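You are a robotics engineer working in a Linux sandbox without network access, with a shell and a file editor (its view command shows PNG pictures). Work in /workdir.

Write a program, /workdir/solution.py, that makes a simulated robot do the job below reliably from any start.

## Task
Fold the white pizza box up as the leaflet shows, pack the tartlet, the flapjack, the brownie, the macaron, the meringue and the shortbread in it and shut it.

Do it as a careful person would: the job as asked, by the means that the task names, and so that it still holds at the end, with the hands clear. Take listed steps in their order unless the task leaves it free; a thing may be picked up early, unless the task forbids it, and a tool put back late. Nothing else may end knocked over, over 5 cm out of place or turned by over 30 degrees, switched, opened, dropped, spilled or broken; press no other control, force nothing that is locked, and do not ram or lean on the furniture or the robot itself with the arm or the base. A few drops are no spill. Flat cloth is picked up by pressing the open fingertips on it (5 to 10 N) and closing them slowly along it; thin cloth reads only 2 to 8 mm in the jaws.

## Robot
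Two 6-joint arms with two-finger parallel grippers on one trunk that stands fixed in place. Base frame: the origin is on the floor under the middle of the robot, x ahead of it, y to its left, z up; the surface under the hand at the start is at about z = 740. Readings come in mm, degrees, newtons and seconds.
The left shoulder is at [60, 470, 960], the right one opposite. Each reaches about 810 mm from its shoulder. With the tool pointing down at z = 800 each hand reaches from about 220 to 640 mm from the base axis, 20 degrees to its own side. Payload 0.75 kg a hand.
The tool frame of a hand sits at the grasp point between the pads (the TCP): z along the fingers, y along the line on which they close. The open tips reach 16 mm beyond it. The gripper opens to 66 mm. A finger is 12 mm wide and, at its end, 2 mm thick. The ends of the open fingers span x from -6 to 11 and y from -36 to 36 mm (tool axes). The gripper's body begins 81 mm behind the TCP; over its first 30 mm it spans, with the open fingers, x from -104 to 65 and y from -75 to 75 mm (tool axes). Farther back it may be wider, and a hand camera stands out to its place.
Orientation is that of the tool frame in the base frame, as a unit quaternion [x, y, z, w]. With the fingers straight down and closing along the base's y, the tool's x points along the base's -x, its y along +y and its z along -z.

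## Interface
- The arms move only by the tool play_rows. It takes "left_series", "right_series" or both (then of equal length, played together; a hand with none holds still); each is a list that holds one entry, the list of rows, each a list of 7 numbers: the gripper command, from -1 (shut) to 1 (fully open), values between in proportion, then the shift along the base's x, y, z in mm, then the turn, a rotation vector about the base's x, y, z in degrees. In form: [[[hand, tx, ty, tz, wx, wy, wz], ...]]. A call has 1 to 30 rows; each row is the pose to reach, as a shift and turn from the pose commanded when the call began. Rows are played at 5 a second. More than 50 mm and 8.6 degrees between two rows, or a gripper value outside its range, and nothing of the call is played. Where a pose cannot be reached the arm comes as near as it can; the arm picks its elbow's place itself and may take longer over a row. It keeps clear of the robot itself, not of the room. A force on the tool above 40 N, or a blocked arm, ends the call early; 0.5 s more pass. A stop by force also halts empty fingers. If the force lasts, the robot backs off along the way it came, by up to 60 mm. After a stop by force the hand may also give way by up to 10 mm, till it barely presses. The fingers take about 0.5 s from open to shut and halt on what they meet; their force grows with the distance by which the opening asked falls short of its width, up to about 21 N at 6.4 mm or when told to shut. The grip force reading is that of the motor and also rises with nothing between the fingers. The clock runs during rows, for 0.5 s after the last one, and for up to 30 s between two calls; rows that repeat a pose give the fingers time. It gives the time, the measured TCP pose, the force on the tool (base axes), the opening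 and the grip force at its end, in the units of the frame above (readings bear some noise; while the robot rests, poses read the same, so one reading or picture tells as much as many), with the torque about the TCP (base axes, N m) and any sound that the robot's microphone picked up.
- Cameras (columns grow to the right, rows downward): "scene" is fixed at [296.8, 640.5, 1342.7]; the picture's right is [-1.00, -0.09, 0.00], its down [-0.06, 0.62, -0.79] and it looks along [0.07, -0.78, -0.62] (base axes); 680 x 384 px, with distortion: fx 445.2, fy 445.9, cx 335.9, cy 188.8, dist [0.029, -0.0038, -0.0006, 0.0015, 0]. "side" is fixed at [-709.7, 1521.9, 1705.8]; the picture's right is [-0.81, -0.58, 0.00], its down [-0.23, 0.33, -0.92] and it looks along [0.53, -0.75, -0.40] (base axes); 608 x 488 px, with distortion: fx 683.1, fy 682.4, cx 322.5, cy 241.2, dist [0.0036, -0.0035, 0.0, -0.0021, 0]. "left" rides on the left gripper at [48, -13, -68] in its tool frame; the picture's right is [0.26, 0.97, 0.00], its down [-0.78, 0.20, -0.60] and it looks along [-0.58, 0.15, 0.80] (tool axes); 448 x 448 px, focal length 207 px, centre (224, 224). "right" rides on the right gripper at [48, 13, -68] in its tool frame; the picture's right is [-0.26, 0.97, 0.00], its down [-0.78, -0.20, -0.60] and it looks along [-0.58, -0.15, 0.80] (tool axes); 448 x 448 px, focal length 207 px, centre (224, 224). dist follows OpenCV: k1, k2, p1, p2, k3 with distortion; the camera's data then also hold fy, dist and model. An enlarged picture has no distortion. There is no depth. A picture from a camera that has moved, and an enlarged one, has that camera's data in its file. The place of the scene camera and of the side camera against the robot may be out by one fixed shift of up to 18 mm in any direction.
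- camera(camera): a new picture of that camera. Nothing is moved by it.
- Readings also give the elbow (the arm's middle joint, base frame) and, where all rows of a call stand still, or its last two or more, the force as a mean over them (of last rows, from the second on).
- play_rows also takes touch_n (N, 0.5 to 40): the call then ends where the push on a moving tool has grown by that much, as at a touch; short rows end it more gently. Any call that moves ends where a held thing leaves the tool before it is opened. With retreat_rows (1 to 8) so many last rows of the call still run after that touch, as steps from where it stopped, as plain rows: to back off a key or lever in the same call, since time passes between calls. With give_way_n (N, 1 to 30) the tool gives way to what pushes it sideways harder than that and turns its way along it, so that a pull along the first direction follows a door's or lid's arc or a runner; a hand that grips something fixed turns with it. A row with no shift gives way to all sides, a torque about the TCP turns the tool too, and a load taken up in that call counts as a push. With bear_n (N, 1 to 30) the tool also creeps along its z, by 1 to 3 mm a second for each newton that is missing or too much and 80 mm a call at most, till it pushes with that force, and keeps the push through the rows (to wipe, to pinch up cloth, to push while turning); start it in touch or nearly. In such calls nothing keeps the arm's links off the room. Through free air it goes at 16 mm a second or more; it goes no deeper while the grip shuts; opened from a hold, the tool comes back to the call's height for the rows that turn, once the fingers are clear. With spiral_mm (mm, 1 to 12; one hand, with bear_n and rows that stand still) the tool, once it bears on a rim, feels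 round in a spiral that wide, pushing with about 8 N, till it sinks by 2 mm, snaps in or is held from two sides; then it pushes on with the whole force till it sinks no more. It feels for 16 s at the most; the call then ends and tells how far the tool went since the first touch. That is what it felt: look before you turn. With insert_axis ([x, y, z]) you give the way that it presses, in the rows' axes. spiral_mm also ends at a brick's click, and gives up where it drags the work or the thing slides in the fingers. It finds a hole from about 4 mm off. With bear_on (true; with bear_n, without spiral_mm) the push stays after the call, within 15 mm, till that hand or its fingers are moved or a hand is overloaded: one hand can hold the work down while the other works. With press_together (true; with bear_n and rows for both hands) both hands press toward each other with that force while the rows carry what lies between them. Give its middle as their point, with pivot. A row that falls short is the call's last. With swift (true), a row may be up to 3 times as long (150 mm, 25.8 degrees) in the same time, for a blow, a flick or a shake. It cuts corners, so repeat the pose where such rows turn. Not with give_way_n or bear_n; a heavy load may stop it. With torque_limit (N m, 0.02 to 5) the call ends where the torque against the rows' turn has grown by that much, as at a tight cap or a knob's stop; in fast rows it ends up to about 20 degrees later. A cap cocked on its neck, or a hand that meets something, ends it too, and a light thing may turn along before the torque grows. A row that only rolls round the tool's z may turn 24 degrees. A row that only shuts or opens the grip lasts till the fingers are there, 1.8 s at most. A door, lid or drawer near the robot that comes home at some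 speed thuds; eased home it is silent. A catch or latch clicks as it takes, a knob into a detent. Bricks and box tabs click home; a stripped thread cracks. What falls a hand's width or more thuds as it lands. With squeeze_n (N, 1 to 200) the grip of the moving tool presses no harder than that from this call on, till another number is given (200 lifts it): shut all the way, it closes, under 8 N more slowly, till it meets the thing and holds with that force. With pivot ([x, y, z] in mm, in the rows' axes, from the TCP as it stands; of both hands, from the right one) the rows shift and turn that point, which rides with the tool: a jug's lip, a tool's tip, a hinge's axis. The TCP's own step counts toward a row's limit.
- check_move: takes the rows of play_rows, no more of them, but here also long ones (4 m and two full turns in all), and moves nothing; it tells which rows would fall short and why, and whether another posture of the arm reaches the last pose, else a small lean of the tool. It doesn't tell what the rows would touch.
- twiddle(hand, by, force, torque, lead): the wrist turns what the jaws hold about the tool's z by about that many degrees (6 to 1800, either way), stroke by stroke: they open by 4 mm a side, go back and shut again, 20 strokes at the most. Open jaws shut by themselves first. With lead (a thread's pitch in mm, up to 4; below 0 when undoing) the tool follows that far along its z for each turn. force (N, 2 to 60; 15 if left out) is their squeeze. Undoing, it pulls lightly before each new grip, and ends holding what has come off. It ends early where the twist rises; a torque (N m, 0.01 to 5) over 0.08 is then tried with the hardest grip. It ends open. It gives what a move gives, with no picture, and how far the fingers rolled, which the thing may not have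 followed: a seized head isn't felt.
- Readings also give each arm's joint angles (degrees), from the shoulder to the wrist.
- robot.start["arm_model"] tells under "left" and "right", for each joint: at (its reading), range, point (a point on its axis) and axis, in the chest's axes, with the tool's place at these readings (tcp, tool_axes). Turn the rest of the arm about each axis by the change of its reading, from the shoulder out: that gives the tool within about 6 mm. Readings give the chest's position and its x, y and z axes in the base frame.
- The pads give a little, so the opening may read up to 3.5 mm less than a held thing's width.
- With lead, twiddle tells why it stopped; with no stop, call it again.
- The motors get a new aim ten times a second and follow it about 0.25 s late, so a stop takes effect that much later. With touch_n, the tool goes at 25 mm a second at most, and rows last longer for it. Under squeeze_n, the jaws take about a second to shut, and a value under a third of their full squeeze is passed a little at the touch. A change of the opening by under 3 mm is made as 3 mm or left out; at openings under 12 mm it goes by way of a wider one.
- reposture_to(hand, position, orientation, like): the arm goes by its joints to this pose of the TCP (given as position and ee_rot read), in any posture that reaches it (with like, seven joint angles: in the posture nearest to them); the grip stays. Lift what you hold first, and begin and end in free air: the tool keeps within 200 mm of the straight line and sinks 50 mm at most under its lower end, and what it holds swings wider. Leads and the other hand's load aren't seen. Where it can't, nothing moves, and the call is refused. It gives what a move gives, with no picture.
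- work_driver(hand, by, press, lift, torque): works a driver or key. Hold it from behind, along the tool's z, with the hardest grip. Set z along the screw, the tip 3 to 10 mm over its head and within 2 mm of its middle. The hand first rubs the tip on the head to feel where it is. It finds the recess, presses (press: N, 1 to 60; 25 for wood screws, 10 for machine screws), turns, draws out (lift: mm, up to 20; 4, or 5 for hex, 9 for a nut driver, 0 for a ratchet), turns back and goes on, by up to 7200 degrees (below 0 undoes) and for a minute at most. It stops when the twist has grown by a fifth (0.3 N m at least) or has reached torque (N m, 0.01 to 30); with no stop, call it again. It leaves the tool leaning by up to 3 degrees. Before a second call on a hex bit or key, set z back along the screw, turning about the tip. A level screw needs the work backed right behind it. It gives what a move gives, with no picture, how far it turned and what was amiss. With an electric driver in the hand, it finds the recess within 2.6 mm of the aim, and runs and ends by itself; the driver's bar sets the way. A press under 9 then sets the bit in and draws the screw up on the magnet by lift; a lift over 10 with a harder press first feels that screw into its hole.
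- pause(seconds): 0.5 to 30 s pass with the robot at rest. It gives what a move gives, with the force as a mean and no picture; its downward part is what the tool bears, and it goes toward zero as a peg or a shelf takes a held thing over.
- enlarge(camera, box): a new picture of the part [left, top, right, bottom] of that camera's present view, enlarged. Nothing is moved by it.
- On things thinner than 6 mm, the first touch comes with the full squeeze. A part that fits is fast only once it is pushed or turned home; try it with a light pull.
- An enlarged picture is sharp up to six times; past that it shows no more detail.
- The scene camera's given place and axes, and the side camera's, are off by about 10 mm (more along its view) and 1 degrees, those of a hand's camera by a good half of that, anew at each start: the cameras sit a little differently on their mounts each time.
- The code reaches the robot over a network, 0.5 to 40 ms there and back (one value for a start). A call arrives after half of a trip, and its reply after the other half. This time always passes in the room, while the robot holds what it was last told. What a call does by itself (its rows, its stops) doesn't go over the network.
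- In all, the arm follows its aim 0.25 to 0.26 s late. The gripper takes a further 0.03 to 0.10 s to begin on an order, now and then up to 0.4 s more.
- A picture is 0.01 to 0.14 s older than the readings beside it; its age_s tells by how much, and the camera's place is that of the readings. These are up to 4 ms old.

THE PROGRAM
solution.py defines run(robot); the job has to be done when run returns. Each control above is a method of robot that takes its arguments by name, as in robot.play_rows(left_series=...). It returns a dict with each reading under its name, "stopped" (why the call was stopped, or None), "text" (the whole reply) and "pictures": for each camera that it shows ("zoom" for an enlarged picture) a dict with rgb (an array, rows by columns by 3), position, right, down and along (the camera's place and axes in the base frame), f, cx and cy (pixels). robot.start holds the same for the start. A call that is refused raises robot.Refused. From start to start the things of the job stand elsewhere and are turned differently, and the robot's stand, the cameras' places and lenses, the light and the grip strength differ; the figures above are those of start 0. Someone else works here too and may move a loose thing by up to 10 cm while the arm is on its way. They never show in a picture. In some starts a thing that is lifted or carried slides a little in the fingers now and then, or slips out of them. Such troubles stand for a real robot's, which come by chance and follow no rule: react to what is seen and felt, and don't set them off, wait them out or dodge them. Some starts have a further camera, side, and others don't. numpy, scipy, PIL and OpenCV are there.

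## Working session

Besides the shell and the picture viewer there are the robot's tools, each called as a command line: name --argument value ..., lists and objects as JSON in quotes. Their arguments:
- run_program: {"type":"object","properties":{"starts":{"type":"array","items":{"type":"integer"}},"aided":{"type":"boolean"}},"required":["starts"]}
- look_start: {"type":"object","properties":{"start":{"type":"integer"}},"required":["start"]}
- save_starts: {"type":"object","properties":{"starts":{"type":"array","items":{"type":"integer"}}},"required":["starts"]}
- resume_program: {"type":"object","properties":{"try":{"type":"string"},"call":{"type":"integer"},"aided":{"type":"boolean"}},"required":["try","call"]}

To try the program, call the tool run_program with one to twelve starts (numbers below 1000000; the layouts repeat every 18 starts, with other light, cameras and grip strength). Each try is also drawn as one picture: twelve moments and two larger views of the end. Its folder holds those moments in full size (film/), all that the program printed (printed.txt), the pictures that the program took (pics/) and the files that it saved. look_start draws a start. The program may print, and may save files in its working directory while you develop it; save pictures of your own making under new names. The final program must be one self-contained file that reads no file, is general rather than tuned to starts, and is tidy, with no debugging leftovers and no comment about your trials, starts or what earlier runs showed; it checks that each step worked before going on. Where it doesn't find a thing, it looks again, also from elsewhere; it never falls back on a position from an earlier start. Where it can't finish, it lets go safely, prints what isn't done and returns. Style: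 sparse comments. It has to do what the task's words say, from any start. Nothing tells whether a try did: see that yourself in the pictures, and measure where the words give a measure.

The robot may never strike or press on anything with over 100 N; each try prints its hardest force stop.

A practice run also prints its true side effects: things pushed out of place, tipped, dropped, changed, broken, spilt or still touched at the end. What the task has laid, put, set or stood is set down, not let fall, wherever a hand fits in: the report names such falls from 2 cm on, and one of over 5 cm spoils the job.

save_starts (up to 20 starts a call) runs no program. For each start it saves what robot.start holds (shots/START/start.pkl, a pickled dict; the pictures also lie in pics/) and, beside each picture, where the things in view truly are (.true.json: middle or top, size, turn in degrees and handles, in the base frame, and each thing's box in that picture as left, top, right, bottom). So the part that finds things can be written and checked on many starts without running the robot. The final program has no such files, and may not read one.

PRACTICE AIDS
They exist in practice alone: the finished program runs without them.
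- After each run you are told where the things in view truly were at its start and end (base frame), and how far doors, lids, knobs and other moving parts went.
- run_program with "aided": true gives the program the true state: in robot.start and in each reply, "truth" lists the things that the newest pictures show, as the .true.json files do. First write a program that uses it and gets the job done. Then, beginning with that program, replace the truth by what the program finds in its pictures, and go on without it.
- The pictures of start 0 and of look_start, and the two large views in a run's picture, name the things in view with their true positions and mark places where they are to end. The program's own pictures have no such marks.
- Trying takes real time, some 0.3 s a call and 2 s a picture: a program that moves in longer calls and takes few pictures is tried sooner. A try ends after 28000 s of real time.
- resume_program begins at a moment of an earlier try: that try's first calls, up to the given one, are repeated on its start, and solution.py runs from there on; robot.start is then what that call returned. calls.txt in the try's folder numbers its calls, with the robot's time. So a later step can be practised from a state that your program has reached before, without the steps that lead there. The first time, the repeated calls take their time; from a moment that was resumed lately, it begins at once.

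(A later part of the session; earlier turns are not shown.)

```bash
cd /workdir && ls && wc -l p/*.py && cat p/i_front.py && cat x_c.py
```

```text
Z.pkl
an1.py
an10.py
an2.py
an3.py
an4.py
an5.py
an6.py
an7.py
an8.py
an9.py
cal84.pkl
cf.py
cl.py
dbg.py
dbg_cal.py
dry.py
e1.py
ed.py
fit5.pkl
fr.py
lay.py
lg.py
lib.py
lp.py
mk.py
mk0.sh
mkrooms.py
mon.txt
mont.py
mp.py
off.py
ov.py
ov2.py
p
p_old1
p_old2
p_old3
pics
rect.py
rl.py
rooms.pkl
runs
shots
sol_088.py
solution.py
src
start0
t1.py
t10.py
t11.py
t12.py
t13.py
t14.py
t15.py
t16.py
t17.py
t18.py
t19.py
t2.py
t20.py
t21.py
t22.py
t3.py
t4.py
t5.py
t6.py
t7.py
t8.py
t9.py
tools_truth.py
truepose.npy
v
x_c.py
x_map.py
x_wipe.py
xl.sh
   108 p/a_geo.py
   134 p/b_box.py
   258 p/c_arm.py
   268 p/d_see.py
    55 p/e_cal.py
    67 p/e_food.py
   111 p/f_room.py
   319 p/g_bench.py
   241 p/h_fold.py
   158 p/i_front.py
   175 p/j_lid.py
   209 p/k_pack.py
    94 p/y_run.py
  2197 total


# ---------------------------------------------------------------- the double front wall

PIN = tip_pose((-15, 45, CARD + 1.7), rot(-X * 20) @ down(100))
RIM = tip_pose((-76, -99.5, 52), rot(-Y * 12) @ rot(-X * 15) @ down(100))
CLOSING = [(35, 35, 6, 39), (29, 28, 2, 32), (23, 25, 0, 25), (16, 24, 0, 18), (11, 24, 0, 12)]
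LIFTED, SPRUNG = {'front': 34, 'rim': 10, 'inner': 1}, {'front': 53, 'rim': 43, 'inner': 60}
LATCHED = {'front': 90, 'rim': 79, 'inner': 100.5}
SQUARED = {'near wall': 88.7, 'far wall': 88.7, 'near front ear': 89.6, 'far front ear': 89.6}
INNER, OUTER = -1, 1


class Front:
    """The left hand raises the front wall and rolls the inner wall over it, while the right holds the box down.
    A stance is one fingertip's y (from the front crease) and z, and the hand's tilt and opening."""

    def __init__(self, bench):
        self.bench, self.hand, self.holder = bench, bench.left, bench.right
        self.x, self.finger, self.level = 15, OUTER, 0
        self.lookout = self.pose(-20, 150, 20, 65)
        self.lift_needs = [(self.holder, PIN)] + [(self.hand, self.pose(*stance, 60)) for stance in
                                                  ((-112, 1, 8), (-112, 1, 27), (-18, 44, 27))]
        self.x, self.finger = 52, INNER
        self.pinch = self.pose(9, 23, 0, 8.6, 27)
        self.needs = [(self.holder, PIN), (self.holder, RIM), (self.hand, self.pinch), (self.hand, self.pose(*CLOSING[-1]))]

    def pose(self, y, z, tilt, opening, lean=0):
        R = rot(X * tilt) @ rot(Y * lean) @ down(180)
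        return tip_pose((self.x, y - 106.6, z + self.level), R, self.finger * opening / 2)

    @property
    def tip(self):
        return self.hand.tip(self.finger)[1:] + (106.6, -self.level)

    def begin(self, x, finger, *stance):
        self.x, self.finger, self.stance = x, finger, np.array(stance, float)
        self.holder.press(PIN, 25, 60)
        self.hand.fly(self.pose(*stance), stance[3])
        self.hand.land(self.pose(*stance))

    def follow(self, stances, push=None, gain=0):
        """Goes through the stances; with a gain, it pushes the harder next time the more the fingertip lags."""
        path, self.push = [], self.push if push is None else np.array(push, float)
        for stance in stances:
            stance = np.r_[stance, self.stance[len(stance):]]
            n = int(max(1, *np.ceil(abs(stance - self.stance) / (7, 7, 5, 10))))
            path += list(np.linspace(self.stance, stance, n + 1)[1:])
            self.stance = stance
        self.hand.play([self.pose(*s) for s in path], [s[3] for s in path], (.001, *self.push), finger=self.finger)
        self.push = np.clip(self.push + gain * (self.stance[:2] - self.tip), (-12, -24), 12)

    def meet_edge(self, force):
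        """Slides the fingertip over the table against the front edge; tells how far it got."""
        self.follow([(-110, 1)] * 2, (0, -7))
        self.level += np.clip(self.tip[1] - 1, -6, 6)
        self.follow([(-105, 1), (-96, 1), (-96, 1)], (4, -7))
        self.follow([(-94, 1)] * 2, (force, -5))
        return self.tip[0]

    def lift(self):
        """Wipes the front edge upward till it stands off the table, then gets under it and creases the front wall."""
        self.begin(15, OUTER, -112, 8, 8, 60)
        for _ in range(3):
            edge = self.meet_edge(11)
            self.follow([(-99 * cos(a), 99 * sin(a)) for a in (1.7, 3.5, 6, 8, 10.5, 13, 16, 19, 22, 25)], (13, 0))
            self.bench.pause(3)
            self.follow([(-102, 34), (-112, 8, 27)], (0, 0))
            if self.meet_edge(8) > min(edge + 5, -92):
                self.follow([(-80, 2), (-66, 6)], (6, -2))
                self.follow([(-56, 16), (-46, 28), (-30, 40), (-18, 44), (-18, 44)], (5, 3))
                self.follow([(-50, 40), (-90, 40)], (0, 0))
                break
            self.follow([(-112, 8, 8)], (0, 0))
        self.hand.go(self.pose(-125, 70, 27, 60))

    def roll_over(self):
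        """Stands the front wall up and folds the inner wall over the ears, with the other finger behind it."""
        if self.bench.angles['front'] < 44:
            self.begin(52, INNER, -104, 32, 30, 0)
            self.follow([(-75, 38), (-55, 52), (-35, 64), (-15, 76)], (3, 0))
            for stance in ((0, 80), (12, 82, 30, 18), (25, 80, 25, 40), (36, 68, 18, 49)):
                self.follow([stance], gain=.6)
        else:
            self.begin(52, INNER, -20, 82, 40, 65)
            self.follow([(10, 72), (47, 77)], (2, 0))
        self.follow([(40, 54, 13, 48)], gain=.5)
        for _ in range(7):
            self.follow([(38, 43, 11, 46)] * 2, gain=.7)
            if self.tip[1] < 46.5:
                break
        else:
            raise Blocked('the inner wall does not turn down')
        self.push = np.array([0, -2])
        for stance in CLOSING:
            self.follow([stance], gain=.5)

    def straddle(self):
        self.begin(52, INNER, 24, 66, 0, 42)
        self.follow([(24, 24), CLOSING[-1]], (0, 0))

    def latch(self):
        """Pinches the two walls together, and presses on their top till the tabs click."""
        hand, holder = self.hand, self.holder
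        for lift in (1, 5, 9):
            hand.play([self.pose(9, 23, 0, 8.6)] * 6, 0, lift * Z, squeeze_n=10)
            if hand.arm.width < 11.5:
                break
        else:
            raise Blocked('the inner wall is not down')
        hand.go(self.pinch, turn=4, hold=1)
        holder.arm.rise(8)
        holder.go(shift(z=80) @ PIN, 0)
        rim = shift(y=np.clip(hand.pose[1, 3] + 103.7, -5, 5)) @ RIM
        holder.go(shift(z=30) @ rim)
        holder.land(shift(z=9) @ rim)
        for force in (12, 23, 28, 31):
            holder.go(rim, push=-force * Z, hold=1)
            hand.go(self.pinch, push=(11 - force) * Z, hold=1)
            if self.bench.link.clicks > 1:
                break
        hand.go(self.pinch)
        holder.go(shift(z=20) @ rim)
        holder.go(shift(z=100) @ PIN)
        hand.go(self.pose(20, 27, 0, 34, 10), 34, hold=1, squeeze_n=200)
        hand.go(self.pose(26, 100, 0, 50), 50, step=18)

    def fold(self):
        bench, link, pressed = self.bench, self.bench.link, 0
        for _ in range(14):
            before = {name: bench.angles[name] for name in LATCHED}
            flat, upright = before['front'] < 20, before['front'] > 72
            if not upright:
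                link.clicks = pressed = 0
            elif link.clicks > 1 or pressed > 2:
                return bench.settle({**LATCHED, **SQUARED})
            bench.ready(self.hand, self.lookout, *((self.lift_needs, self.needs) if flat else (self.needs,)))
            try:
                if flat:
                    self.lift()
                else:
                    self.straddle() if upright else self.roll_over()
                    self.latch()
                    pressed += 1
                self.holder.clear()
            except Blocked:
                self.holder.back_off(60)
                self.hand.back_off(60)
            likely, otherwise = (LIFTED, before) if flat else (LATCHED, SPRUNG) if link.clicks else (SPRUNG, LATCHED)
            for name, doubt in (('front', 5), ('rim', 3), ('inner', 10)):
                bench.expect(name, likely[name], doubt)
            for name, angle in SQUARED.items():
                bench.expect(name, angle if likely is LATCHED else angle - 3, 3)
            bench.pose_doubt = (10, 3)
            self.holder.park()
            self.hand.visit(self.lookout, 65)
            bench.sight(self.hand, otherwise)
        raise Failed('the front wall would not latch')
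def tell(f, tag):
    D.truth.pop('rim', None); D.truth.pop('inner', None)
    D.bench.link('camera', camera='left')
    if 'rim' not in D.truth or 'inner' not in D.truth: D.bench.link('camera', camera='scene')
    F = f.hand.arm.force @ D.bench.box[:3, :3]; o = f.hand.tip(OUTER)[1:] + (106.6, 0)
    say('X', tag, 'i%.0f,%.0f o%.0f,%.0f w%.1f F%.0f,%.0f g%.0f' % (*f.tip, *o, f.hand.arm.width, *F[1:], D.bench.link.last['left_finger_force']),
        '/'.join('%.0f' % D.truth.get(n, np.nan) for n in ('front', 'rim', 'inner')), 'c%d' % D.bench.link.clicks)
def main(bench):
    f = Front(bench); hand = f.hand
    bench.ready(hand, f.lookout, f.needs)
    f.begin(52, INNER, -104, 32, 30, 0)
    f.follow([(-75, 38), (-55, 52), (-35, 64), (-15, 76)], (3, 0))
    for stance in ((0, 80), (12, 82, 30, 18), (25, 80, 25, 40), (36, 68, 18, 49)): f.follow([stance], gain=.6)
    f.follow([(30, 58, 18, 40), (22, 50, 14, 30), (22, 46, 14, 30)], (3, -22)); tell(f, 'root')
    f.follow([(30, 44, 12, 38), (38, 40, 11, 46)], (2, -8)); tell(f, 'out')
    for stance in [(35, 35, 6, 39), (30, 25, 2, 33), (26, 16, -2, 28), (22, 11, -6, 24)]: f.follow([stance], gain=.4)
    tell(f, 'rolled')
    hand.play([f.pose(12, 11, -6, 12)] * 5, 0, -2 * Z, squeeze_n=200); tell(f, 'full')
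    for tilt in (2, 9, -6, 9, -6, 9):
        if hand.arm.width < 9.5: break
        hand.play([f.pose(9, 11, tilt, 8.6)] * 3, 0, -2 * Z); tell(f, 'tilt%d' % tilt)
    holder = f.holder; pinch = f.pose(9, 12, 0, 8.6, 27)
    hand.go(pinch, turn=4, hold=1); tell(f, 'lean')
    hand.arm.grip(0, 3, 5); tell(f, 'soft')
    holder.arm.rise(8)
    holder.go(shift(z=80) @ PIN, 0)
    rim = shift(y=np.clip(hand.pose[1, 3] + 103.7, -5, 5)) @ RIM
    holder.go(shift(z=30) @ rim)
    holder.land(shift(z=9) @ rim); tell(f, 'over')
    for force in (8, 14, 20, 25, 30):
        holder.go(rim, push=-force * Z, hold=1); tell(f, 'press %d %.0f' % (force, holder.arm.force[2]))
        if bench.link.clicks > 1: break
    bench.pause(.5)
```

```bash
cd /workdir && cat p/a_geo.py p/b_box.py p/c_arm.py
```

```text
"""Fold a pizza box, pack six pastries in it and shut it. Lengths in mm, angles in degrees, forces in N."""
import re

import cv2
import numpy as np
from scipy.optimize import least_squares
from scipy.spatial.transform import Rotation

X, Y, Z = np.eye(3)
TABLE = 740.0


class Failed(Exception):
    pass


class Blocked(Exception):
    pass


# ---------------------------------------------------------------- geometry

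def rot(v):
    return cv2.Rodrigues(np.radians(np.asarray(v, float)))[0]


def rotvec(R):
    return np.degrees(cv2.Rodrigues(np.ascontiguousarray(R))[0][:, 0])


def frame(R=None, p=(0, 0, 0)):
    T = np.eye(4)
    T[:3, 3] = p
    if R is not None:
        T[:3, :3] = R
    return T


def shift(x=0, y=0, z=0):
    return frame(None, (x, y, z))


def about(point, turn):
    R = rot(turn)
    return frame(R, point - R @ point)


def inv(T):
    return frame(T[:3, :3].T, -T[:3, 3] @ T[:3, :3])


def apply(T, points):
    return np.asarray(points, float) @ T[:3, :3].T + T[:3, 3]


def nudge(T, d):
    return frame(rot(d[3:]) @ T[:3, :3], T[:3, 3] + d[:3])


def delta(A, B):
    return np.r_[B[:3, 3] - A[:3, 3], rotvec(B[:3, :3] @ A[:3, :3].T)]


def gap(A, B):
    return np.linalg.norm(delta(A, B).reshape(2, 3), axis=1)


def blend(A, B, t):
    return nudge(A, t * delta(A, B))


def steps(A, B, limit):
    """Poses from A on to B, at most so many mm and degrees apart."""
    n = int(max(1, *np.ceil(gap(A, B) / limit)))
    return [blend(A, B, k / n) for k in range(1, n + 1)]


def on_table(pose):
    return frame(rot(Z * pose[2]), (pose[0], pose[1], TABLE))


def cos(a):
    return np.cos(np.radians(a))


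def sin(a):
    return np.sin(np.radians(a))


def ray(a):
    return np.array([cos(a), sin(a)])


def heading(v):
    return np.degrees(np.arctan2(v[1], v[0]))


def wrap(a):
    return (a + 180) % 360 - 180


def down(yaw=0):
    return rot(Z * yaw) @ np.diag([-1.0, 1, -1])


def tip_pose(point, R, y=0):
    """The hand's pose that puts a fingertip, y to the side of its middle, at the point."""
    return frame(R, np.asarray(point, float) - y * R[:, 1])


# ---------------------------------------------------------------- the box
# Box frame: origin under the middle of the base, +x to the "near" side, +y to the lid.

CARD = 2.8


def mirrored(half):
    return half + [(-x, y) for x, y in half[::-1]]


def box_panels():
    """name: (parent, point on the crease, direction away from it, outline of the flat panel)"""
    panels = {
        'base': (None, None, None, mirrored([(101.5, -106.6), (101.5, 106.4)])),
        'front': ('base', (0, -106.6), -90, mirrored([(102.6, -154.6), (102.6, -106.6)])),
        'rim': ('front', (0, -154.6), -90, mirrored([(99, -161.4), (99, -154.6)])),
        'inner': ('rim', (0, -161.4), -90, mirrored([(40, -205.4), (41, -208.4), (70.5, -208.4), (71.5, -205.4),
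                                                    (95.5, -205.4), (99, -161.4)])),
        'back': ('base', (0, 106.4), 90, mirrored([(101.6, 106.4), (101.6, 154.6)])),
        'lid': ('back', (0, 154.6), 90, mirrored([(98.3, 154.6), (98.3, 357.4)])),
        'flap': ('lid', (0, 357.4), 90, mirrored([(92.2, 357.4), (80.8, 397)])),
    }
    halves = {
        'wall': ('base', (101.5, 0), 0, [(101.5, -103.2), (149.6, -103.2), (149.6, 103.2), (101.5, 103.2)]),
        'front ear': ('wall', (125, -103.2), -90, [(104.6, -161.7), (137.5, -161.7), (147.3, -142),
                                                  (147.3, -103.2), (104.6, -103.2)]),
        'back ear': ('wall', (125, 103.2), 90, [(104.8, 103.2), (147.8, 103.2), (147.8, 138.5),
                                                (137.8, 157.8), (105, 157.8)]),
        'wing': ('lid', (98.3, 270), 0, [(98.3, 160.4), (106.1, 162.4), (115, 169.2), (127.1, 185.5),
                                         (137.4, 204), (137.4, 335), (98.3, 350)]),
    }
    for side, s in (('near ', 1), ('far ', -1)):
        for name, (parent, (x, y), way, outline) in halves.items():
            panels[side + name] = (side + parent if parent == 'wall' else parent, (s * x, y),
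                                   way or 90 - 90 * s, [(s * u, v) for u, v in outline[::s]])
    return panels


PANELS = box_panels()
NAMES = list(PANELS)
SLOTS = [[(x, -101.4), (x, -97.1), (x + 36.2, -97.1), (x + 36.2, -101.4)] for x in (37.8, -74)]
PLAN_SCALE, PLAN_ORIGIN = 4, np.array([155, 215])


def plan_cell(points):
    return (np.asarray(points) + PLAN_ORIGIN) * PLAN_SCALE


def box_plan():
    plan = np.full((620 * PLAN_SCALE, 310 * PLAN_SCALE), -1, np.int8)
    shapes = [(k, PANELS[name][3]) for k, name in enumerate(NAMES)] + [(-1, slot) for slot in SLOTS]
    for k, outline in shapes:
        cv2.fillPoly(plan, [np.int32(plan_cell(outline) * 8 - 4)], k, shift=3)
    return plan


PLAN = box_plan()


def panel_at(points):
    cell = np.clip(plan_cell(points), 0, np.array(PLAN.shape[::-1]) - 1).astype(int)
    return PLAN[cell[..., 1], cell[..., 0]]


def box_edges(step=5):
    """Points along the edges of both faces of all panels: panel, point, direction, is it a crease."""
    rows = []
    for k, outline in [(k, PANELS[name][3]) for k, name in enumerate(NAMES)] + [(0, slot) for slot in SLOTS]:
        outline = np.array(outline, float)
        for a, b in zip(outline, np.roll(outline, -1, 0)):
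            length = np.linalg.norm(b - a)
            n, d = int(length / step), (b - a) / length
            for t in (np.arange(n) + .5) / max(n, 1):
                p = a + t * (b - a)
                crease = panel_at(p + .8 * np.array([d[1], -d[0]])) >= 0
                rows += [(k, *p, z, *d, 0, crease) for z in (0, CARD)]
    rows = np.array(rows)
    return rows[:, 0].astype(int), rows[:, 1:4], rows[:, 4:7], rows[:, 7] > 0


EDGE_PANEL, EDGE_POINT, EDGE_WAY, EDGE_CREASE = box_edges()


def panel_frames(angles, base=np.eye(4)):
    frames = {'base': base}
    for name, (parent, point, way, _) in list(PANELS.items())[1:]:
        a = angles.get(name, 0)
        frames[name] = frames[parent]
        if a:
            frames[name] = frames[name] @ about(np.array([*point, CARD / 2]), a * np.array([sin(way), -cos(way), 0]))
    return frames


def centre_of_mass(angles):
    frames = panel_frames(angles)
    moments = {name: cv2.moments(np.float32(PANELS[name][3])) for name in NAMES}
    total = sum(frames[name] @ (m['m10'], m['m01'], 0, m['m00']) for name, m in moments.items())
    return total[:3] / total[3]


def hangs_on(name, others):
    return name is not None and (name in others or hangs_on(PANELS[name][0], others))


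def panel_bounds(outline):
    """The planes (normal, distance) round a panel: its two faces, then the sides of its convex hull."""
    hull = cv2.convexHull(np.float32(outline))[:, 0]
    ways = np.roll(hull, -1, 0) - hull
    normals = np.c_[ways[:, 1], -ways[:, 0]] / np.linalg.norm(ways, axis=1)[:, None]
    sides = [(*n, 0, n @ p) for n, p in zip(normals, hull)]
    return [(0, 0, -1, 0), (0, 0, 1, CARD)] + (2 * sides)[:8]


BOUNDS = np.array([panel_bounds(PANELS[name][3]) for name in NAMES], np.float32)


def cast(frames, origin, rays):
    """What each ray meets first: its depth, whether that is a white face, and how much that face looks up."""
    start = np.einsum('ki,kij->kj', origin - frames[:, :3, 3], frames[:, :3, :3])
    room = BOUNDS[..., 3] - np.einsum('kpi,ki->kp', BOUNDS[..., :3], start)
    rate = np.float32(BOUNDS[..., :3] @ frames[:, :3, :3].transpose(0, 2, 1)) @ np.float32(rays.T) + np.float32(1e-12)
    t = np.float32(room[..., None]) / rate
    entries = np.where(rate < 0, t, -np.inf)
    entry = entries.max(1)
    depth = np.where((entry > 0) & (entry < np.where(rate > 0, t, np.inf).min(1)), entry, np.inf)
    first, n = depth.argmin(0), np.arange(len(rays))
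    depth = depth[first, n]
    point = start[first] + np.minimum(depth, 1e4)[:, None] * np.einsum('ni,nij->nj', rays, frames[first, :3, :3])
    card = panel_at(point[:, :2]) >= 0
    side = entries[first, :, n].argmax(1)
    face = (side < 2) & np.isfinite(depth)
    return np.where(face & ~card, np.inf, depth), face & card, frames[first, 2, 2] * (2 * side - 1)


# ---------------------------------------------------------------- the arms

JOINTS = [0, 1, 3, 4, 5, 6]
STIFFNESS = np.array([1.5, 4.8, 4.0, 1.0, 1.9, .3])    # N m per degree
SAG = np.array([0, -.14, -.16, -.7, -.4, 0])           # degrees per N m of own weight
FRICTION = np.array([.26, .17, .2, .22, .18, .33])     # degrees
LOAD_FRICTION = np.array([0, .078, .11, 0, 0, 0])      # degrees per N m
TIPS = shift(3, 0, 16)    # a hand's pose is that of the point between its fingertips
WRIST, NEAREST, REACH, ELBOW_BEND = 216, 150, 592, 13
ROW = np.array([48, 8.3])


class Chain:
    def __init__(self, start, name):
        model = start['arm_model'][name]
        chest = frame(Rotation.from_matrix(np.array(start['chest axes']).T).as_matrix(), start['chest position'])
        self.at, self.range = np.array(model['at'])[JOINTS], np.array(model['range'])[JOINTS]
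        self.points = apply(chest, model['point'])[JOINTS]
        axes = np.array(model['axis'])[JOINTS] @ chest[:3, :3].T
        self.axes = axes / np.linalg.norm(axes, axis=1)[:, None]
        self.tool = chest @ frame(Rotation.from_matrix(np.array(model['tool_axes']).T).as_matrix(), model['tcp'])
        self.shoulder, self.range[2, 0] = self.points[1], ELBOW_BEND

    def links(self, q):
        T, points, axes = np.eye(4), [], []
        for point, axis, turn in zip(self.points, self.axes, q - self.at):
            points.append(T[:3, :3] @ point + T[:3, 3])
            axes.append(T[:3, :3] @ axis)
            T = T @ about(point, axis * turn)
        return T @ self.tool, np.array(points), np.array(axes)

    def pose(self, q):
        return self.links(q)[0]

    def jacobian(self, q):
        T, points, axes = self.links(q)
        return T, np.vstack([np.radians(np.cross(axes, T[:3, 3] - points)).T, axes.T])

    def weight(self, q):
        T, p, axes = self.links(q)
        mass = np.array([.79, .32, .41, .12, .62])
        centre = np.array([.3 * p[1] + .7 * p[2], .65 * p[2] + .35 * p[4], .17 * p[2] + .83 * p[4],
                           *apply(T, [(0, 0, -160), (-25, 0, -100)])])
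        arm = np.einsum('jk,k,jki->ji', np.triu(np.ones((6, 5)), -1), mass, centre[None] - p[:, None])
        return 9.81e-3 * (arm[:, 0] * axes[:, 1] - arm[:, 1] * axes[:, 0])

    def solve(self, T, q):
        q, weights = np.array(q, float), np.array([1, 1, 1, 3, 3, 3])
        for _ in range(40):
            now, J = self.jacobian(q)
            e, J = delta(now, T), J * weights[:, None]
            for _ in range(2):
                d = np.linalg.solve(J.T @ J + .02 * np.eye(6), J.T @ (e * weights))
                J = J * (np.clip(q + 1e-3 * np.sign(d), *self.range.T) != q)
            if abs(d).max() < .004:
                break
            q = np.clip(q + d * min(1, 15 / abs(d).max()), *self.range.T)
        return q


class Link:
    """Passes calls to the robot, keeps its last readings and counts the clicks that it hears."""

    def __init__(self, robot):
        self.robot, self.last, self.arms, self.clicks = robot, robot.start, [], 0

    def __call__(self, control, **arguments):
        reply = getattr(self.robot, control)(**arguments)
        if 'right_position' in reply:
            self.last = reply
        self.clicks += reply['text'].count('click')
        return reply


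class Arm:
    """Moves the true tool: undoes the joints' offsets, and leads the soft joints by their sag, friction and load."""

    def __init__(self, link, name):
        self.link, self.name = link, name
        link.arms.append(self)
        self.chain = Chain(link.last, name)
        self.shoulder = self.chain.shoulder
        self.nominal_mount = inv(self.read() @ TIPS) @ camera_pose(link.last['pictures'][name])
        self.calibrate(np.zeros(18))
        self.opening, self.trim, self.slip = self.width, np.zeros((2, 6)), np.zeros(6)
        self.command, self.goal, self.planned = self.read(), self.pose, self.joints
        self.synced = self.loaded = False

    def calibrate(self, errors):
        self.errors, self.offsets = errors, errors[:6]
        self.base = shift(*errors[6:9]) @ about(self.shoulder, errors[9:12])
        self.mount = nudge(self.nominal_mount, errors[12:])

    def read(self):
        last = self.link.last
        return frame(Rotation.from_quat(last[self.name + '_ee_rot']).as_matrix(), last[self.name + '_position'])

    @property
    def joints(self):
        q = np.array(self.link.last[self.name + '_joint angles'])[JOINTS]
        T, J = self.chain.jacobian(q)
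        return q + np.linalg.solve(J.T @ J + np.eye(6), J.T @ delta(T, self.read()))

    @property
    def pose(self):
        return self.pose_at(self.joints)

    @property
    def width(self):
        return self.link.last[self.name + '_width']

    @property
    def force(self):
        return np.array(self.link.last[self.name + '_ft_force'])

    @property
    def balls(self):
        """Balls (centre, radius) that cover the hand and the forearm."""
        hand = np.array([(-.08 * h, side * (self.width / 2 + 1 + .2 * h), -h, 7 + .3 * h)
                         for side in (1, -1) for h in (3, 12, 24, 38, 56, 78)]
                        + [(0, 42, -110, 45), (0, -42, -110, 45), (50, 0, -100, 42), (-62, 0, -128, 58), (0, 0, -165, 55)])
        forearm = np.linspace(apply(self.pose, (0, 0, -WRIST)), self.link.last[self.name + '_elbow'], 6)
        return np.r_[np.c_[apply(self.pose, hand[:, :3]), hand[:, 3]], np.c_[forearm, np.full(6, 55)]]

    def pose_at(self, q):
        return self.base @ self.chain.pose(q + self.offsets) @ TIPS

    def misread(self, T):
        """How far from its true place the robot takes the hand to be, near that pose."""
        return (self.chain.pose(self.posture(T)) @ TIPS - T)[:3, 3]

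    def joints_for(self, T, near):
        return self.chain.solve(inv(self.base) @ T @ inv(TIPS), near + self.offsets) - self.offsets

    def roll(self, T):
        wrist = apply(T, (0, 0, -WRIST))
        return wrap(heading(wrist - self.shoulder) - heading((T[1, 1] - T[0, 0], -T[1, 0] - T[0, 1])))

    def posture(self, T):
        sign = self.chain.axes[0, 2]
        bearing = heading(apply(T, (0, 0, -WRIST)) - self.shoulder)
        return self.joints_for(T, np.array([sign * bearing, 20, 80, 0, 80, np.clip(sign * self.roll(T), -170, 170)]))

    def slack(self, T, plain=False):
        """How far the wrist is from the limits of its reach and of its bend, for one pose or many.
        plain: it has to bend downward, so that no way between such poses flips it."""
        tool = T[..., :3, 2]
        wrist = T[..., :3, 3] - WRIST * tool - self.shoulder
        far, out = np.linalg.norm(wrist, axis=-1), np.linalg.norm(wrist[..., :2], axis=-1)
        forearm = np.arctan2(wrist[..., 2], out) - np.arccos(np.minimum(far / 606, 1))
        turned = ((wrist * tool)[..., :2].sum(-1) / out + 1j * tool[..., 2]) * np.exp(-1j * forearm)
        bend = np.degrees(np.arccos(np.clip(turned.real, -1, 1)))
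        return np.min([REACH - far, out - NEAREST, 4 * (bend - 12), 4 * (122 - bend), -500 * turned.imag + 500 * (not plain)], 0)

    def resync(self):
        """Gives the robot a known commanded pose again; only in free air."""
        target = shift(z=6) @ self.read()
        like = np.insert(self.posture(self.pose), 2, 0)
        like[6] += 360 * np.round((self.joints[5] - like[6]) / 360)
        self.link('reposture_to', hand=self.name, position=target[:3, 3].tolist(),
                  orientation=Rotation.from_matrix(target[:3, :3]).as_quat().tolist(),
                  like=like.tolist())
        self.command, self.synced, self.loaded, self.goal = target, True, False, self.pose

    def lead(self, q, torque=0):
        weight = self.chain.weight(q)
        return SAG * weight + (FRICTION + LOAD_FRICTION * abs(weight - torque)) * self.slip + torque / STIFFNESS

    def play(self, poses, openings=None, push=(0, 0, 0), finger=0, **options):
        """Follows the poses, pushing with the given force at the given fingertip (-1, 0 or 1)."""
        push = np.broadcast_to(np.asarray(push, float), (len(poses), 3))
        openings = np.broadcast_to(np.clip(self.opening if openings is None else openings, 0, 66), len(poses))
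        loaded, before = bool(push.any()), self.joints
        q = self.planned if loaded and self.loaded else before
        rows, last, travel = [], self.command, np.zeros(6)
        for T, force, opening in zip(poses, push, openings):
            d = self.joints_for(T, q) - q
            q, travel = q + d, np.where(travel * d < 0, 0, travel) + d
            self.slip = np.sign(d) + (self.slip - np.sign(d)) * np.exp(-abs(d) / (.25 if loaded else .06))
            J = self.chain.jacobian(q)[1]
            moment = np.cross(T[:3, :3] @ apply(TIPS, Y * finger * opening / 2), force)
            torque = (np.degrees(J[:3].T @ force) + J[3:].T @ moment) / 1000
            aim = q + self.lead(q, torque) + self.trim[0] * (1 - self.slip) / 2 + self.trim[1] * (1 + self.slip) / 2
            target = self.chain.pose(aim)
            way = steps(last, target, ROW * (3 if options.get('swift') else 1))
            rows += zip(way, np.linspace(self.opening, opening, len(way) + 1)[1:].tolist())
            last, self.opening = target, float(opening)
        self.planned, self.goal, self.loaded = q, poses[-1], loaded
        self.send(rows, options)
        if not loaded:
            q = self.joints
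            if abs(q - self.planned).max() > 15:
                self.lose('astray')
            self.trim *= np.exp(-abs(q - before) / 30)
            miss = np.clip(aim - q - self.lead(q), -1, 1)
            for k, way in enumerate((-1, 1)):
                self.trim[k] += np.where((self.slip * way > .7) & (travel * way > .08), .7 * (miss - self.trim[k]), 0)
        return self.link.last

    def send(self, rows, options, slips=6):
        for k in range(0, len(rows), 30):
            series = [[w / 33 - 1, *delta(self.command, T).tolist()] for T, w in rows[k:k + 30]]
            reply = self.link('play_rows', **{self.name + '_series': [series]}, **options)
            self.command = rows[k:k + 30][-1][0]
            slip = re.search(r'row (\d+).*left the tool', reply['stopped'] or '')
            if slip and slips and self.opening > 0:
                return self.go_on(rows[k + max(int(slip[1]), 1) - 1:] or rows[-1:], options, slips - 1)
            if reply['stopped'] or 'measured one' in reply['text']:
                self.lose(reply['stopped'] or 'out of reach')

    def go_on(self, rows, options, slips):
        """Card that slides out between open fingers stops a call too, which drops both arms' commanded poses."""
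        work = [(arm, [(arm.command, arm.opening)], {}) for arm in self.link.arms if arm is not self and arm.loaded]
        for arm in self.link.arms:
            arm.command, arm.synced = shift(z=3) @ arm.read(), False
        for arm, ((first, opening), *rest), options in work + [(self, rows, options)]:
            arm.send([(T, opening) for T in steps(arm.command, first, (15, 5))] + rest, options, slips)

    def lose(self, why):
        for arm in self.link.arms if self.link.last['stopped'] else [self]:
            arm.command, arm.planned, arm.goal = arm.read(), arm.joints, arm.pose
            arm.synced = arm.loaded = False
        raise Blocked(f'{self.name} arm: {why}')

    def grip(self, opening, rows, squeeze=200):
        """Moves the fingers alone."""
        self.opening = float(np.clip(opening, 0, 66))
        self.send([(self.command, self.opening)] * rows, {'squeeze_n': squeeze})

    def go(self, T, opening=None, step=30, turn=7, hold=0, **options):
        return self.play(steps(self.goal, T, (step, turn)) + [T] * hold, opening, **options)

    def rise(self, height, **options):
        return self.go(shift(z=height) @ self.goal, **options)

    def fly(self, T, opening=None, speed=2):
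        """A move in free air: straight for the tool, and by the joints for its turn."""
        if not self.synced:
            self.resync()
        start, q = self.pose, self.joints
        turn = self.posture(T) - q
        n = int(max(abs(turn).max() / 7.5, gap(start, T)[0] / 35) / speed) + 1
        poses = [frame(self.pose_at(q + t * turn)[:3, :3], start[:3, 3] + t * (T[:3, 3] - start[:3, 3]))
                 for t in np.arange(1, n + 1) / n]
        self.play(poses, opening, **({'swift': True} if speed > 1 else {}))

    def settle(self, tries=2, tolerance=1):
        for _ in range(tries):
            miss = gap(self.pose, self.goal)
            if miss[0] < tolerance and miss[1] < .4 * tolerance:
                break
            self.play([self.goal])

    def look(self):
        self.link('pause', seconds=.7)
        return View(self, self.link('camera', camera=self.name)['pictures'][self.name])
```

```bash
cd /workdir && cat p/g_bench.py p/y_run.py
```

```text
# ---------------------------------------------------------------- the bench: both arms and the box

PARKED = {'left': frame(down(), (300, 330, 1030)), 'right': frame(down(), (310, -480, 1050))}
SEARCH = [frame(rot(-Y * lean) @ down(yaw), (x, y, 1050)) for x, y, yaw, lean in
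          [(330, -220, 0, 0), (330, -350, 60, 0), (350, -150, -30, 15), (330, -300, 0, 20)]]
TRAY_VIEWS = [(440, 180, 0), (460, 130, -60), (380, 220, 40), (540, 200, -30), (360, 100, -90), (480, 300, 0)]
ENOUGH, PLENTY = 6, 26    # mm of margin to go on working, and to aim for in placing the box


class Hand:
    """An arm that is moved in the box's frame."""

    def __init__(self, bench, name):
        self.bench, self.arm = bench, Arm(bench.link, name)

    @property
    def pose(self):
        return inv(self.bench.box) @ self.arm.pose

    @property
    def goal(self):
        return inv(self.bench.box) @ self.arm.goal

    def tip(self, finger):
        return apply(self.pose, Y * finger * self.arm.width / 2)

    def roll(self, T):
        return abs(self.arm.roll(self.bench.box @ T))

    def play(self, poses, openings=None, push=(0, 0, 0), **options):
        box = self.bench.box
        return self.arm.play([box @ T for T in poses], openings, np.asarray(push) @ box[:3, :3].T, **options)

    def go(self, T, opening=None, push=(0, 0, 0), **options):
        box = self.bench.box
        return self.arm.go(box @ T, opening, push=box[:3, :3] @ push, **options)

    def clear(self, height=70):
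        """Straight up, till all of the hand is that high over the table."""
        short = TABLE + height - apply(self.arm.goal, HAND)[:, 2].min()
        if short > 5:
            self.arm.rise(short, step=25)

    def headroom(self, T):
        """How high the hand has to be on its way to the pose to pass over the box."""
        points = edge_points(stacked(self.bench.angles, (0, 0, 0)), slice(None))
        way = np.linspace(apply(self.goal, -50 * Z), apply(T, -50 * Z), 12)
        near = np.linalg.norm((points - way[:, None])[..., :2], axis=-1).min(0) < 130
        return max(70, points[near, 2].max(initial=0) - TABLE + 18)

    def fly(self, T, opening=None):
        """To the pose, or to above it if it is low."""
        height = self.headroom(T)
        self.clear(height)
        self.arm.fly(self.bench.box @ shift(z=max(0, height - apply(T, HAND)[:, 2].min())) @ T, opening)

    def visit(self, T, opening=None):
        self.fly(T, opening)
        if gap(self.goal, T)[0] > 5:
            self.go(T)

    def view(self, target, distance, roll=0, aim=18):
        """Goes to where the camera sees a point of the base frame."""
        self.fly(inv(self.bench.box) @ self.bench.room.vantage(self.arm, np.asarray(target), distance, roll=roll, aim=aim), 66)

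    def press(self, T, force, opening=0):
        self.fly(T, opening)
        self.land(shift(z=9) @ T, tries=1)
        self.go(T, push=-.6 * force * Z, hold=1)
        self.go(T, push=-np.clip(1.6 * force - self.arm.force[2], .6 * force, 1.2 * force) * Z, hold=1)

    def land(self, T, opening=None, tries=2):
        self.go(T, opening, step=18)
        self.arm.settle(tries)

    def park(self):
        if gap(self.arm.goal, PARKED[self.arm.name])[0] > 20:
            self.fly(inv(self.bench.box) @ PARKED[self.arm.name])

    def back_off(self, opening=None):
        """After a stop: lets go, and leaves along the fingers and upward."""
        for _ in range(3):
            try:
                self.arm.grip(self.arm.opening if opening is None else opening, 3)
                self.arm.go(shift(z=25) @ self.arm.goal @ shift(z=-25), step=12)
                self.clear()
                return self.arm.resync()
            except (Blocked, self.bench.link.robot.Refused):
                pass


class Bench:
    def __init__(self, robot):
        self.link = Link(robot)
        self.right, self.left = Hand(self, 'right'), Hand(self, 'left')
        self.angles, self.doubts = dict.fromkeys(NAMES[1:], 0), {}
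        self.pastries, self.packed = {}, {}    # x, y and yaw: in the base frame, and in the box's
        self.pose, self.pose_doubt, self.room = np.array([400, -200, 180]), (6, 2), None
        self.seen_at = None

    @property
    def box(self):
        return on_table(self.pose)

    def other(self, hand):
        return self.left if hand is self.right else self.right

    def pause(self, seconds):
        self.link('pause', seconds=seconds)

    def find_box(self):
        arm = self.right.arm
        for T in [None] + SEARCH:
            if T is None:
                view = View(arm, self.link.robot.start['pictures']['right'])
            else:
                arm.fly(T)
                view = arm.look()
            sighting = rough_sighting(view, None, 15)
            if sighting and (T is not None or self.room is None):
                self.pose = fit_errors([arm], [sighting], sighting.pose)[0]
                self.room = Room(self.pose)
                return
        raise Failed('the flat box was not found')

    def calibrate(self):
        """Measures each arm's errors from many views of the flat blank; begins anew if the blank was moved."""
        arms = [self.right.arm, self.left.arm]
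        for _ in range(4):
            for arm in arms:
                arm.calibrate(np.zeros(18))
            self.left.park()
            self.find_box()
            sightings = []
            for hand, other, vantages in ((self.right, self.left, VANTAGES['right'][:-1]),
                                          (self.left, self.right, VANTAGES['left']),
                                          (self.right, self.left, VANTAGES['right'][-1:])):
                other.park()
                for k, (point, distance, lean, roll) in enumerate(vantages):
                    try:
                        hand.arm.fly(self.room.vantage(hand.arm, apply(self.box, (*point, 0)), distance, lean, roll),
                                     36 if k % 2 else 66)
                    except Blocked:
                        hand.back_off()
                    sighting = rough_sighting(hand.arm.look(), self.pose, 15 if k < 3 else 6)
                    if sighting:
                        sightings.append(sighting)
                        self.pose, misfit = fit_errors(arms, sightings, self.pose)
                        if misfit.max() > 25:
                            break
                if not sightings or misfit.max() > 25:
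                    break
            else:
                if min(sum(s.view.arm is arm for s in sightings) for arm in arms) > 4 and np.median(misfit) < 6:
                    return self.room.survey([s.view for s in sightings], self.pose)
        raise Failed('the arms could not be calibrated')

    def find_pastries(self, names):
        self.right.park()
        found = {}
        for x, y, roll in TRAY_VIEWS:
            self.left.view((x, y, TABLE), 360, roll, 12)
            view = self.left.arm.look()
            for name in names:
                place = None if name in found else find_pastry(view, name, (460, 180), 260)
                if place is not None:
                    found[name] = place
            if len(found) == len(names):
                break
        for name, place in found.items():
            self.note(name, place)
        if len(found) < len(names):
            raise Failed('not found: ' + ', '.join(set(names) - set(found)))

    def note(self, name, place, packed=True):
        own = np.r_[apply(inv(self.box), (*place[:2], 0))[:2], place[2] - self.pose[2]]
        self.pastries[name] = np.array(place)
        self.packed.pop(name, None)
        if packed and abs(own[:2]).max() < 80:
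            self.packed[name] = own

    def places(self):
        packed = {name: np.r_[apply(self.box, (*own[:2], 0))[:2], own[2] + self.pose[2]] for name, own in self.packed.items()}
        return {**self.pastries, **packed}

    def check_packed(self):
        """Looks into the box, and for what isn't seen there, round it."""
        missing = list(self.packed)
        for target, within in ((self.pose, 20), ((*self.room.tray[:2, 3], 0), 220)):
            self.left.view((*target[:2], TABLE), 300, aim=12)
            view = self.left.arm.look()
            for name in list(missing):
                place = find_pastry(view, name, self.places()[name] if target is self.pose else target, within)
                if place is not None:
                    self.note(name, place)
                    missing.remove(name)
            if not missing:
                return

    def let_go(self):
        for hand in (self.left, self.right):
            hand.back_off(max(hand.arm.width + 8, 20))
        for hand in (self.left, self.right):
            try:
                hand.park()
            except Blocked:
                hand.back_off()

    def expect(self, name, angle, doubt):
        self.angles[name], self.doubts[name], self.seen_at = angle, doubt, None

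    def settle(self, angles):
        """For creases that the box's own shape now fixes."""
        self.angles.update(angles)
        self.doubts = {name: doubt for name, doubt in self.doubts.items() if name not in angles}

    def glance(self, hand, otherwise=None, enough=.66):
        """Measures the box's pose and creases from where the hand is; tells whether it could.
        otherwise: the angles that are likely if the last move went wrong."""
        view, best = hand.arm.look(), None
        wide = {name: max(doubt, 8) for name, doubt in self.doubts.items()}
        for doubts, pose_doubt in ((self.doubts, self.pose_doubt), (wide, self.pose_doubt), (self.doubts, (42, 7))):
            for change in [{}] + [otherwise] * bool(otherwise):
                sighting = Sighting(view, self.pose, {**self.angles, **change}, doubts, pose_doubt)
                if best is None or sighting.score() > best.score() + 4:
                    best = sighting
            if best.agreement() > .84:
                break
        if best.agreement() > enough:
            self.pose, self.angles, self.pose_doubt, self.seen_at = best.pose, best.angles, (6, 2), hand.arm.goal
            self.doubts = {name: np.clip(best.doubt[name], 1, doubt) for name, doubt in self.doubts.items()}
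        return best.agreement() > enough

    def sight(self, hand, otherwise=None):
        """Like glance, but looks from elsewhere if the box isn't seen."""
        if self.glance(hand, otherwise):
            return
        self.other(hand).park()
        for roll, enough in ((0, .66), (70, .62), (-70, .58), (20, .52)):
            hand.view(self.box[:3, 3], 330, roll)
            if self.glance(hand, otherwise, enough):
                return
        raise Failed('the box was lost from sight')

    def ready(self, hand, lookout, needs, wishes=()):
        """Places the box so that the hands can take the poses needed, and sees it from the lookout."""
        seen, useless = self.seen_at is hand.arm.goal and gap(hand.pose, lookout)[0] < 35, []
        for _ in range(5):
            before, grip = self.pose, self.place(needs, wishes, useless)
            if grip is None and seen:
                return
            self.other(hand).park()
            hand.visit(lookout, 65)
            self.sight(hand)
            seen = True
            if grip is not None and np.linalg.norm(self.pose - before) < 6:
                useless.append(grip)

    def margin(self, needs, boxes):
        return np.min([self.room.work_margin(hand.arm, boxes @ T) for hand, T in needs], 0)

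    def grips(self):
        """Poses in which the right hand can move the box: pinching a side wall, or, without turning, pressing on the base."""
        walls = [tip_pose((x, y, 30), down(-90)) for name, x in (('near wall', 103), ('far wall', -103))
                 if self.angles[name] > 72 for y in (0, -55, 55) if y <= 0 or self.angles['back'] < 20]
        presses = [] if self.packed else [tip_pose((x, -10, CARD), down(-90)) for x in (0, -35, 35)]
        return [T for T in walls + presses if self.margin([(self.right, T)], self.box) > 0]

    def place(self, needs, wishes, useless):
        """Moves the box if it is needed and helps; then gives the grip that it used."""
        now = min(self.margin(needs, self.box), self.room.box_margin(self.box, self.angles) + 5)
        grips = [T for T in self.grips() if all(gap(T, other)[0] > 1 for other in useless)]
        if now > ENOUGH or not grips:
            return None
        poses = np.stack(np.meshgrid(np.arange(240, 570, 10), np.arange(-420, 10, 10),
                                     np.r_[self.pose[2], np.arange(150, 206, 6)], indexing='ij'), -1).reshape(-1, 3)
        boxes = np.array([on_table(pose) for pose in poses])
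        turn = abs(poses[:, 2] - self.pose[2])
        held = np.array([np.minimum(self.margin([(self.right, T)], boxes), 20) - (200 * (turn > 0) + 10) * (T[2, 3] < 10)
                         for T in grips])
        margin = np.min([self.margin(needs, boxes), self.room.box_margin(boxes, self.angles), held.max(0) + 20], 0)
        score = np.minimum(margin, PLENTY) - .02 * np.linalg.norm(poses[:, :2] - self.pose[:2], axis=1) - .08 * turn
        if wishes:
            score += .25 * np.clip(self.margin(wishes, boxes), -100, PLENTY)
        for k in np.argsort(-score)[:300]:
            way = np.array([on_table(self.pose + t * (poses[k] - self.pose)) for t in (0, .25, .5, .75, 1)])
            free = self.room.box_margin(way, self.angles)
            if margin[k] > now + 6 and free.min() > min(free[0], 4) - 3:
                self.move_box(grips[held[:, k].argmax()], poses[k])
                return grips[held[:, k].argmax()]
        return None

    def move_box(self, grip, target):
        hand, pressing = self.right, grip[2, 3] < 10
        self.left.park()
        hand.fly(shift(z=90) @ grip, 64 if pressing else 36)
        if self.seen_at is None or self.pose_doubt[0] > 6:
            self.sight(hand)
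            hand.fly(shift(z=90) @ grip, 64 if pressing else 36)
        way = target - self.pose
        n = int(max(np.linalg.norm(way[:2]) / 12, abs(way[2]) / 2)) + 1
        path = [on_table(self.pose + min(k / n, 1) * way) @ grip for k in range(1, n + 2)]
        try:
            if pressing:
                hand.go(shift(z=8) @ grip, step=18)
                hand.go(grip, push=-14 * Z, hold=1)
                hand.arm.play(path, push=np.r_[6 * way[:2] / np.linalg.norm(way[:2]), -14])
                hand.arm.rise(8, hold=1)
            else:
                hand.land(grip, tries=1)
                hand.arm.grip(0, 4)
                hand.arm.play(path)
                hand.arm.grip(30, 3)
        except Blocked:
            hand.back_off(36)
        self.pose, self.pose_doubt, self.seen_at = target, (20, 4), None
        hand.clear()


# ---------------------------------------------------------------- the job

EARS = ['near front ear', 'far front ear', 'far back ear', 'near back ear']


def needs_of(parts):
    return [need for part in parts for need in part.needs]


def look_round(bench):
    bench.calibrate()
    bench.find_pastries(list(PASTRIES))
    bench.room.set_tray(bench.pastries.values())


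def fold_flaps(bench, names, wishes):
    """The one that is best in reach first."""
    flaps = [Flap(bench, name) for name in names]
    while flaps:
        flap = max(flaps, key=lambda flap: min(bench.margin(flap.needs, bench.box), PLENTY))
        flaps.remove(flap)
        flap.fold(needs_of(flaps) or wishes)


def raise_sides(bench):
    fold_flaps(bench, ['near wall', 'far wall'], needs_of(Ear(bench, name) for name in EARS))


def fold_ears(bench):
    for k, name in enumerate(EARS):
        Ear(bench, name).fold(needs_of(Ear(bench, later) for later in EARS[k:]))
    for name, side in (('near wall', 1), ('far wall', -1)):    # the ears have pushed these outward: a pinch rights them
        grips = [T for T in bench.grips() if side * T[0, 3] > 100]
        if grips:
            bench.move_box(grips[0], bench.pose)
            bench.expect(name, 87, 3)


def fold_front(bench):
    Front(bench).fold()


def fold_lid(bench):
    fold_flaps(bench, ['near wing', 'far wing', 'flap'], Lid(bench).raise_needs)


def raise_lid(bench):
    Lid(bench).raise_up(pack_needs(bench, .5))


def pack(bench):
    for _ in range(3):
        bench.ready(bench.left, OVER_WALL, pack_needs(bench), pack_needs(bench, .3) + Lid(bench).shut_needs)
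        for name in PASTRIES:
            Packer(bench, name).pack()
        bench.check_packed()
        if len(bench.packed) == len(PASTRIES):
            return
    raise Failed('a pastry is not in the box')


def shut(bench):
    Lid(bench).shut()


STEPS = [('find the box and the pastries', look_round), ('raise the side walls', raise_sides),
         ('fold the ears in', fold_ears), ('fold and latch the front wall', fold_front),
         ('crease the wings and the flap', fold_lid), ('raise the back wall and the lid', raise_lid),
         ('pack the pastries', pack), ('shut the lid', shut)]


def attempt(bench, step):
    for _ in range(3):
        try:
            return step(bench)
        except (Blocked, bench.link.robot.Refused) as trouble:
            why = trouble
            bench.let_go()
    raise Failed(why)


def run(robot):
    bench = Bench(robot)
    for k, (_, step) in enumerate(STEPS):
        try:
            attempt(bench, step)
        except Failed as why:
            print(f'Stopped: {why}. Not done: ' + '; '.join(title for title, _ in STEPS[k:]))
            return bench.let_go()
    bench.left.park()
    bench.right.park()
    print('The box is folded, packed and shut.')
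```

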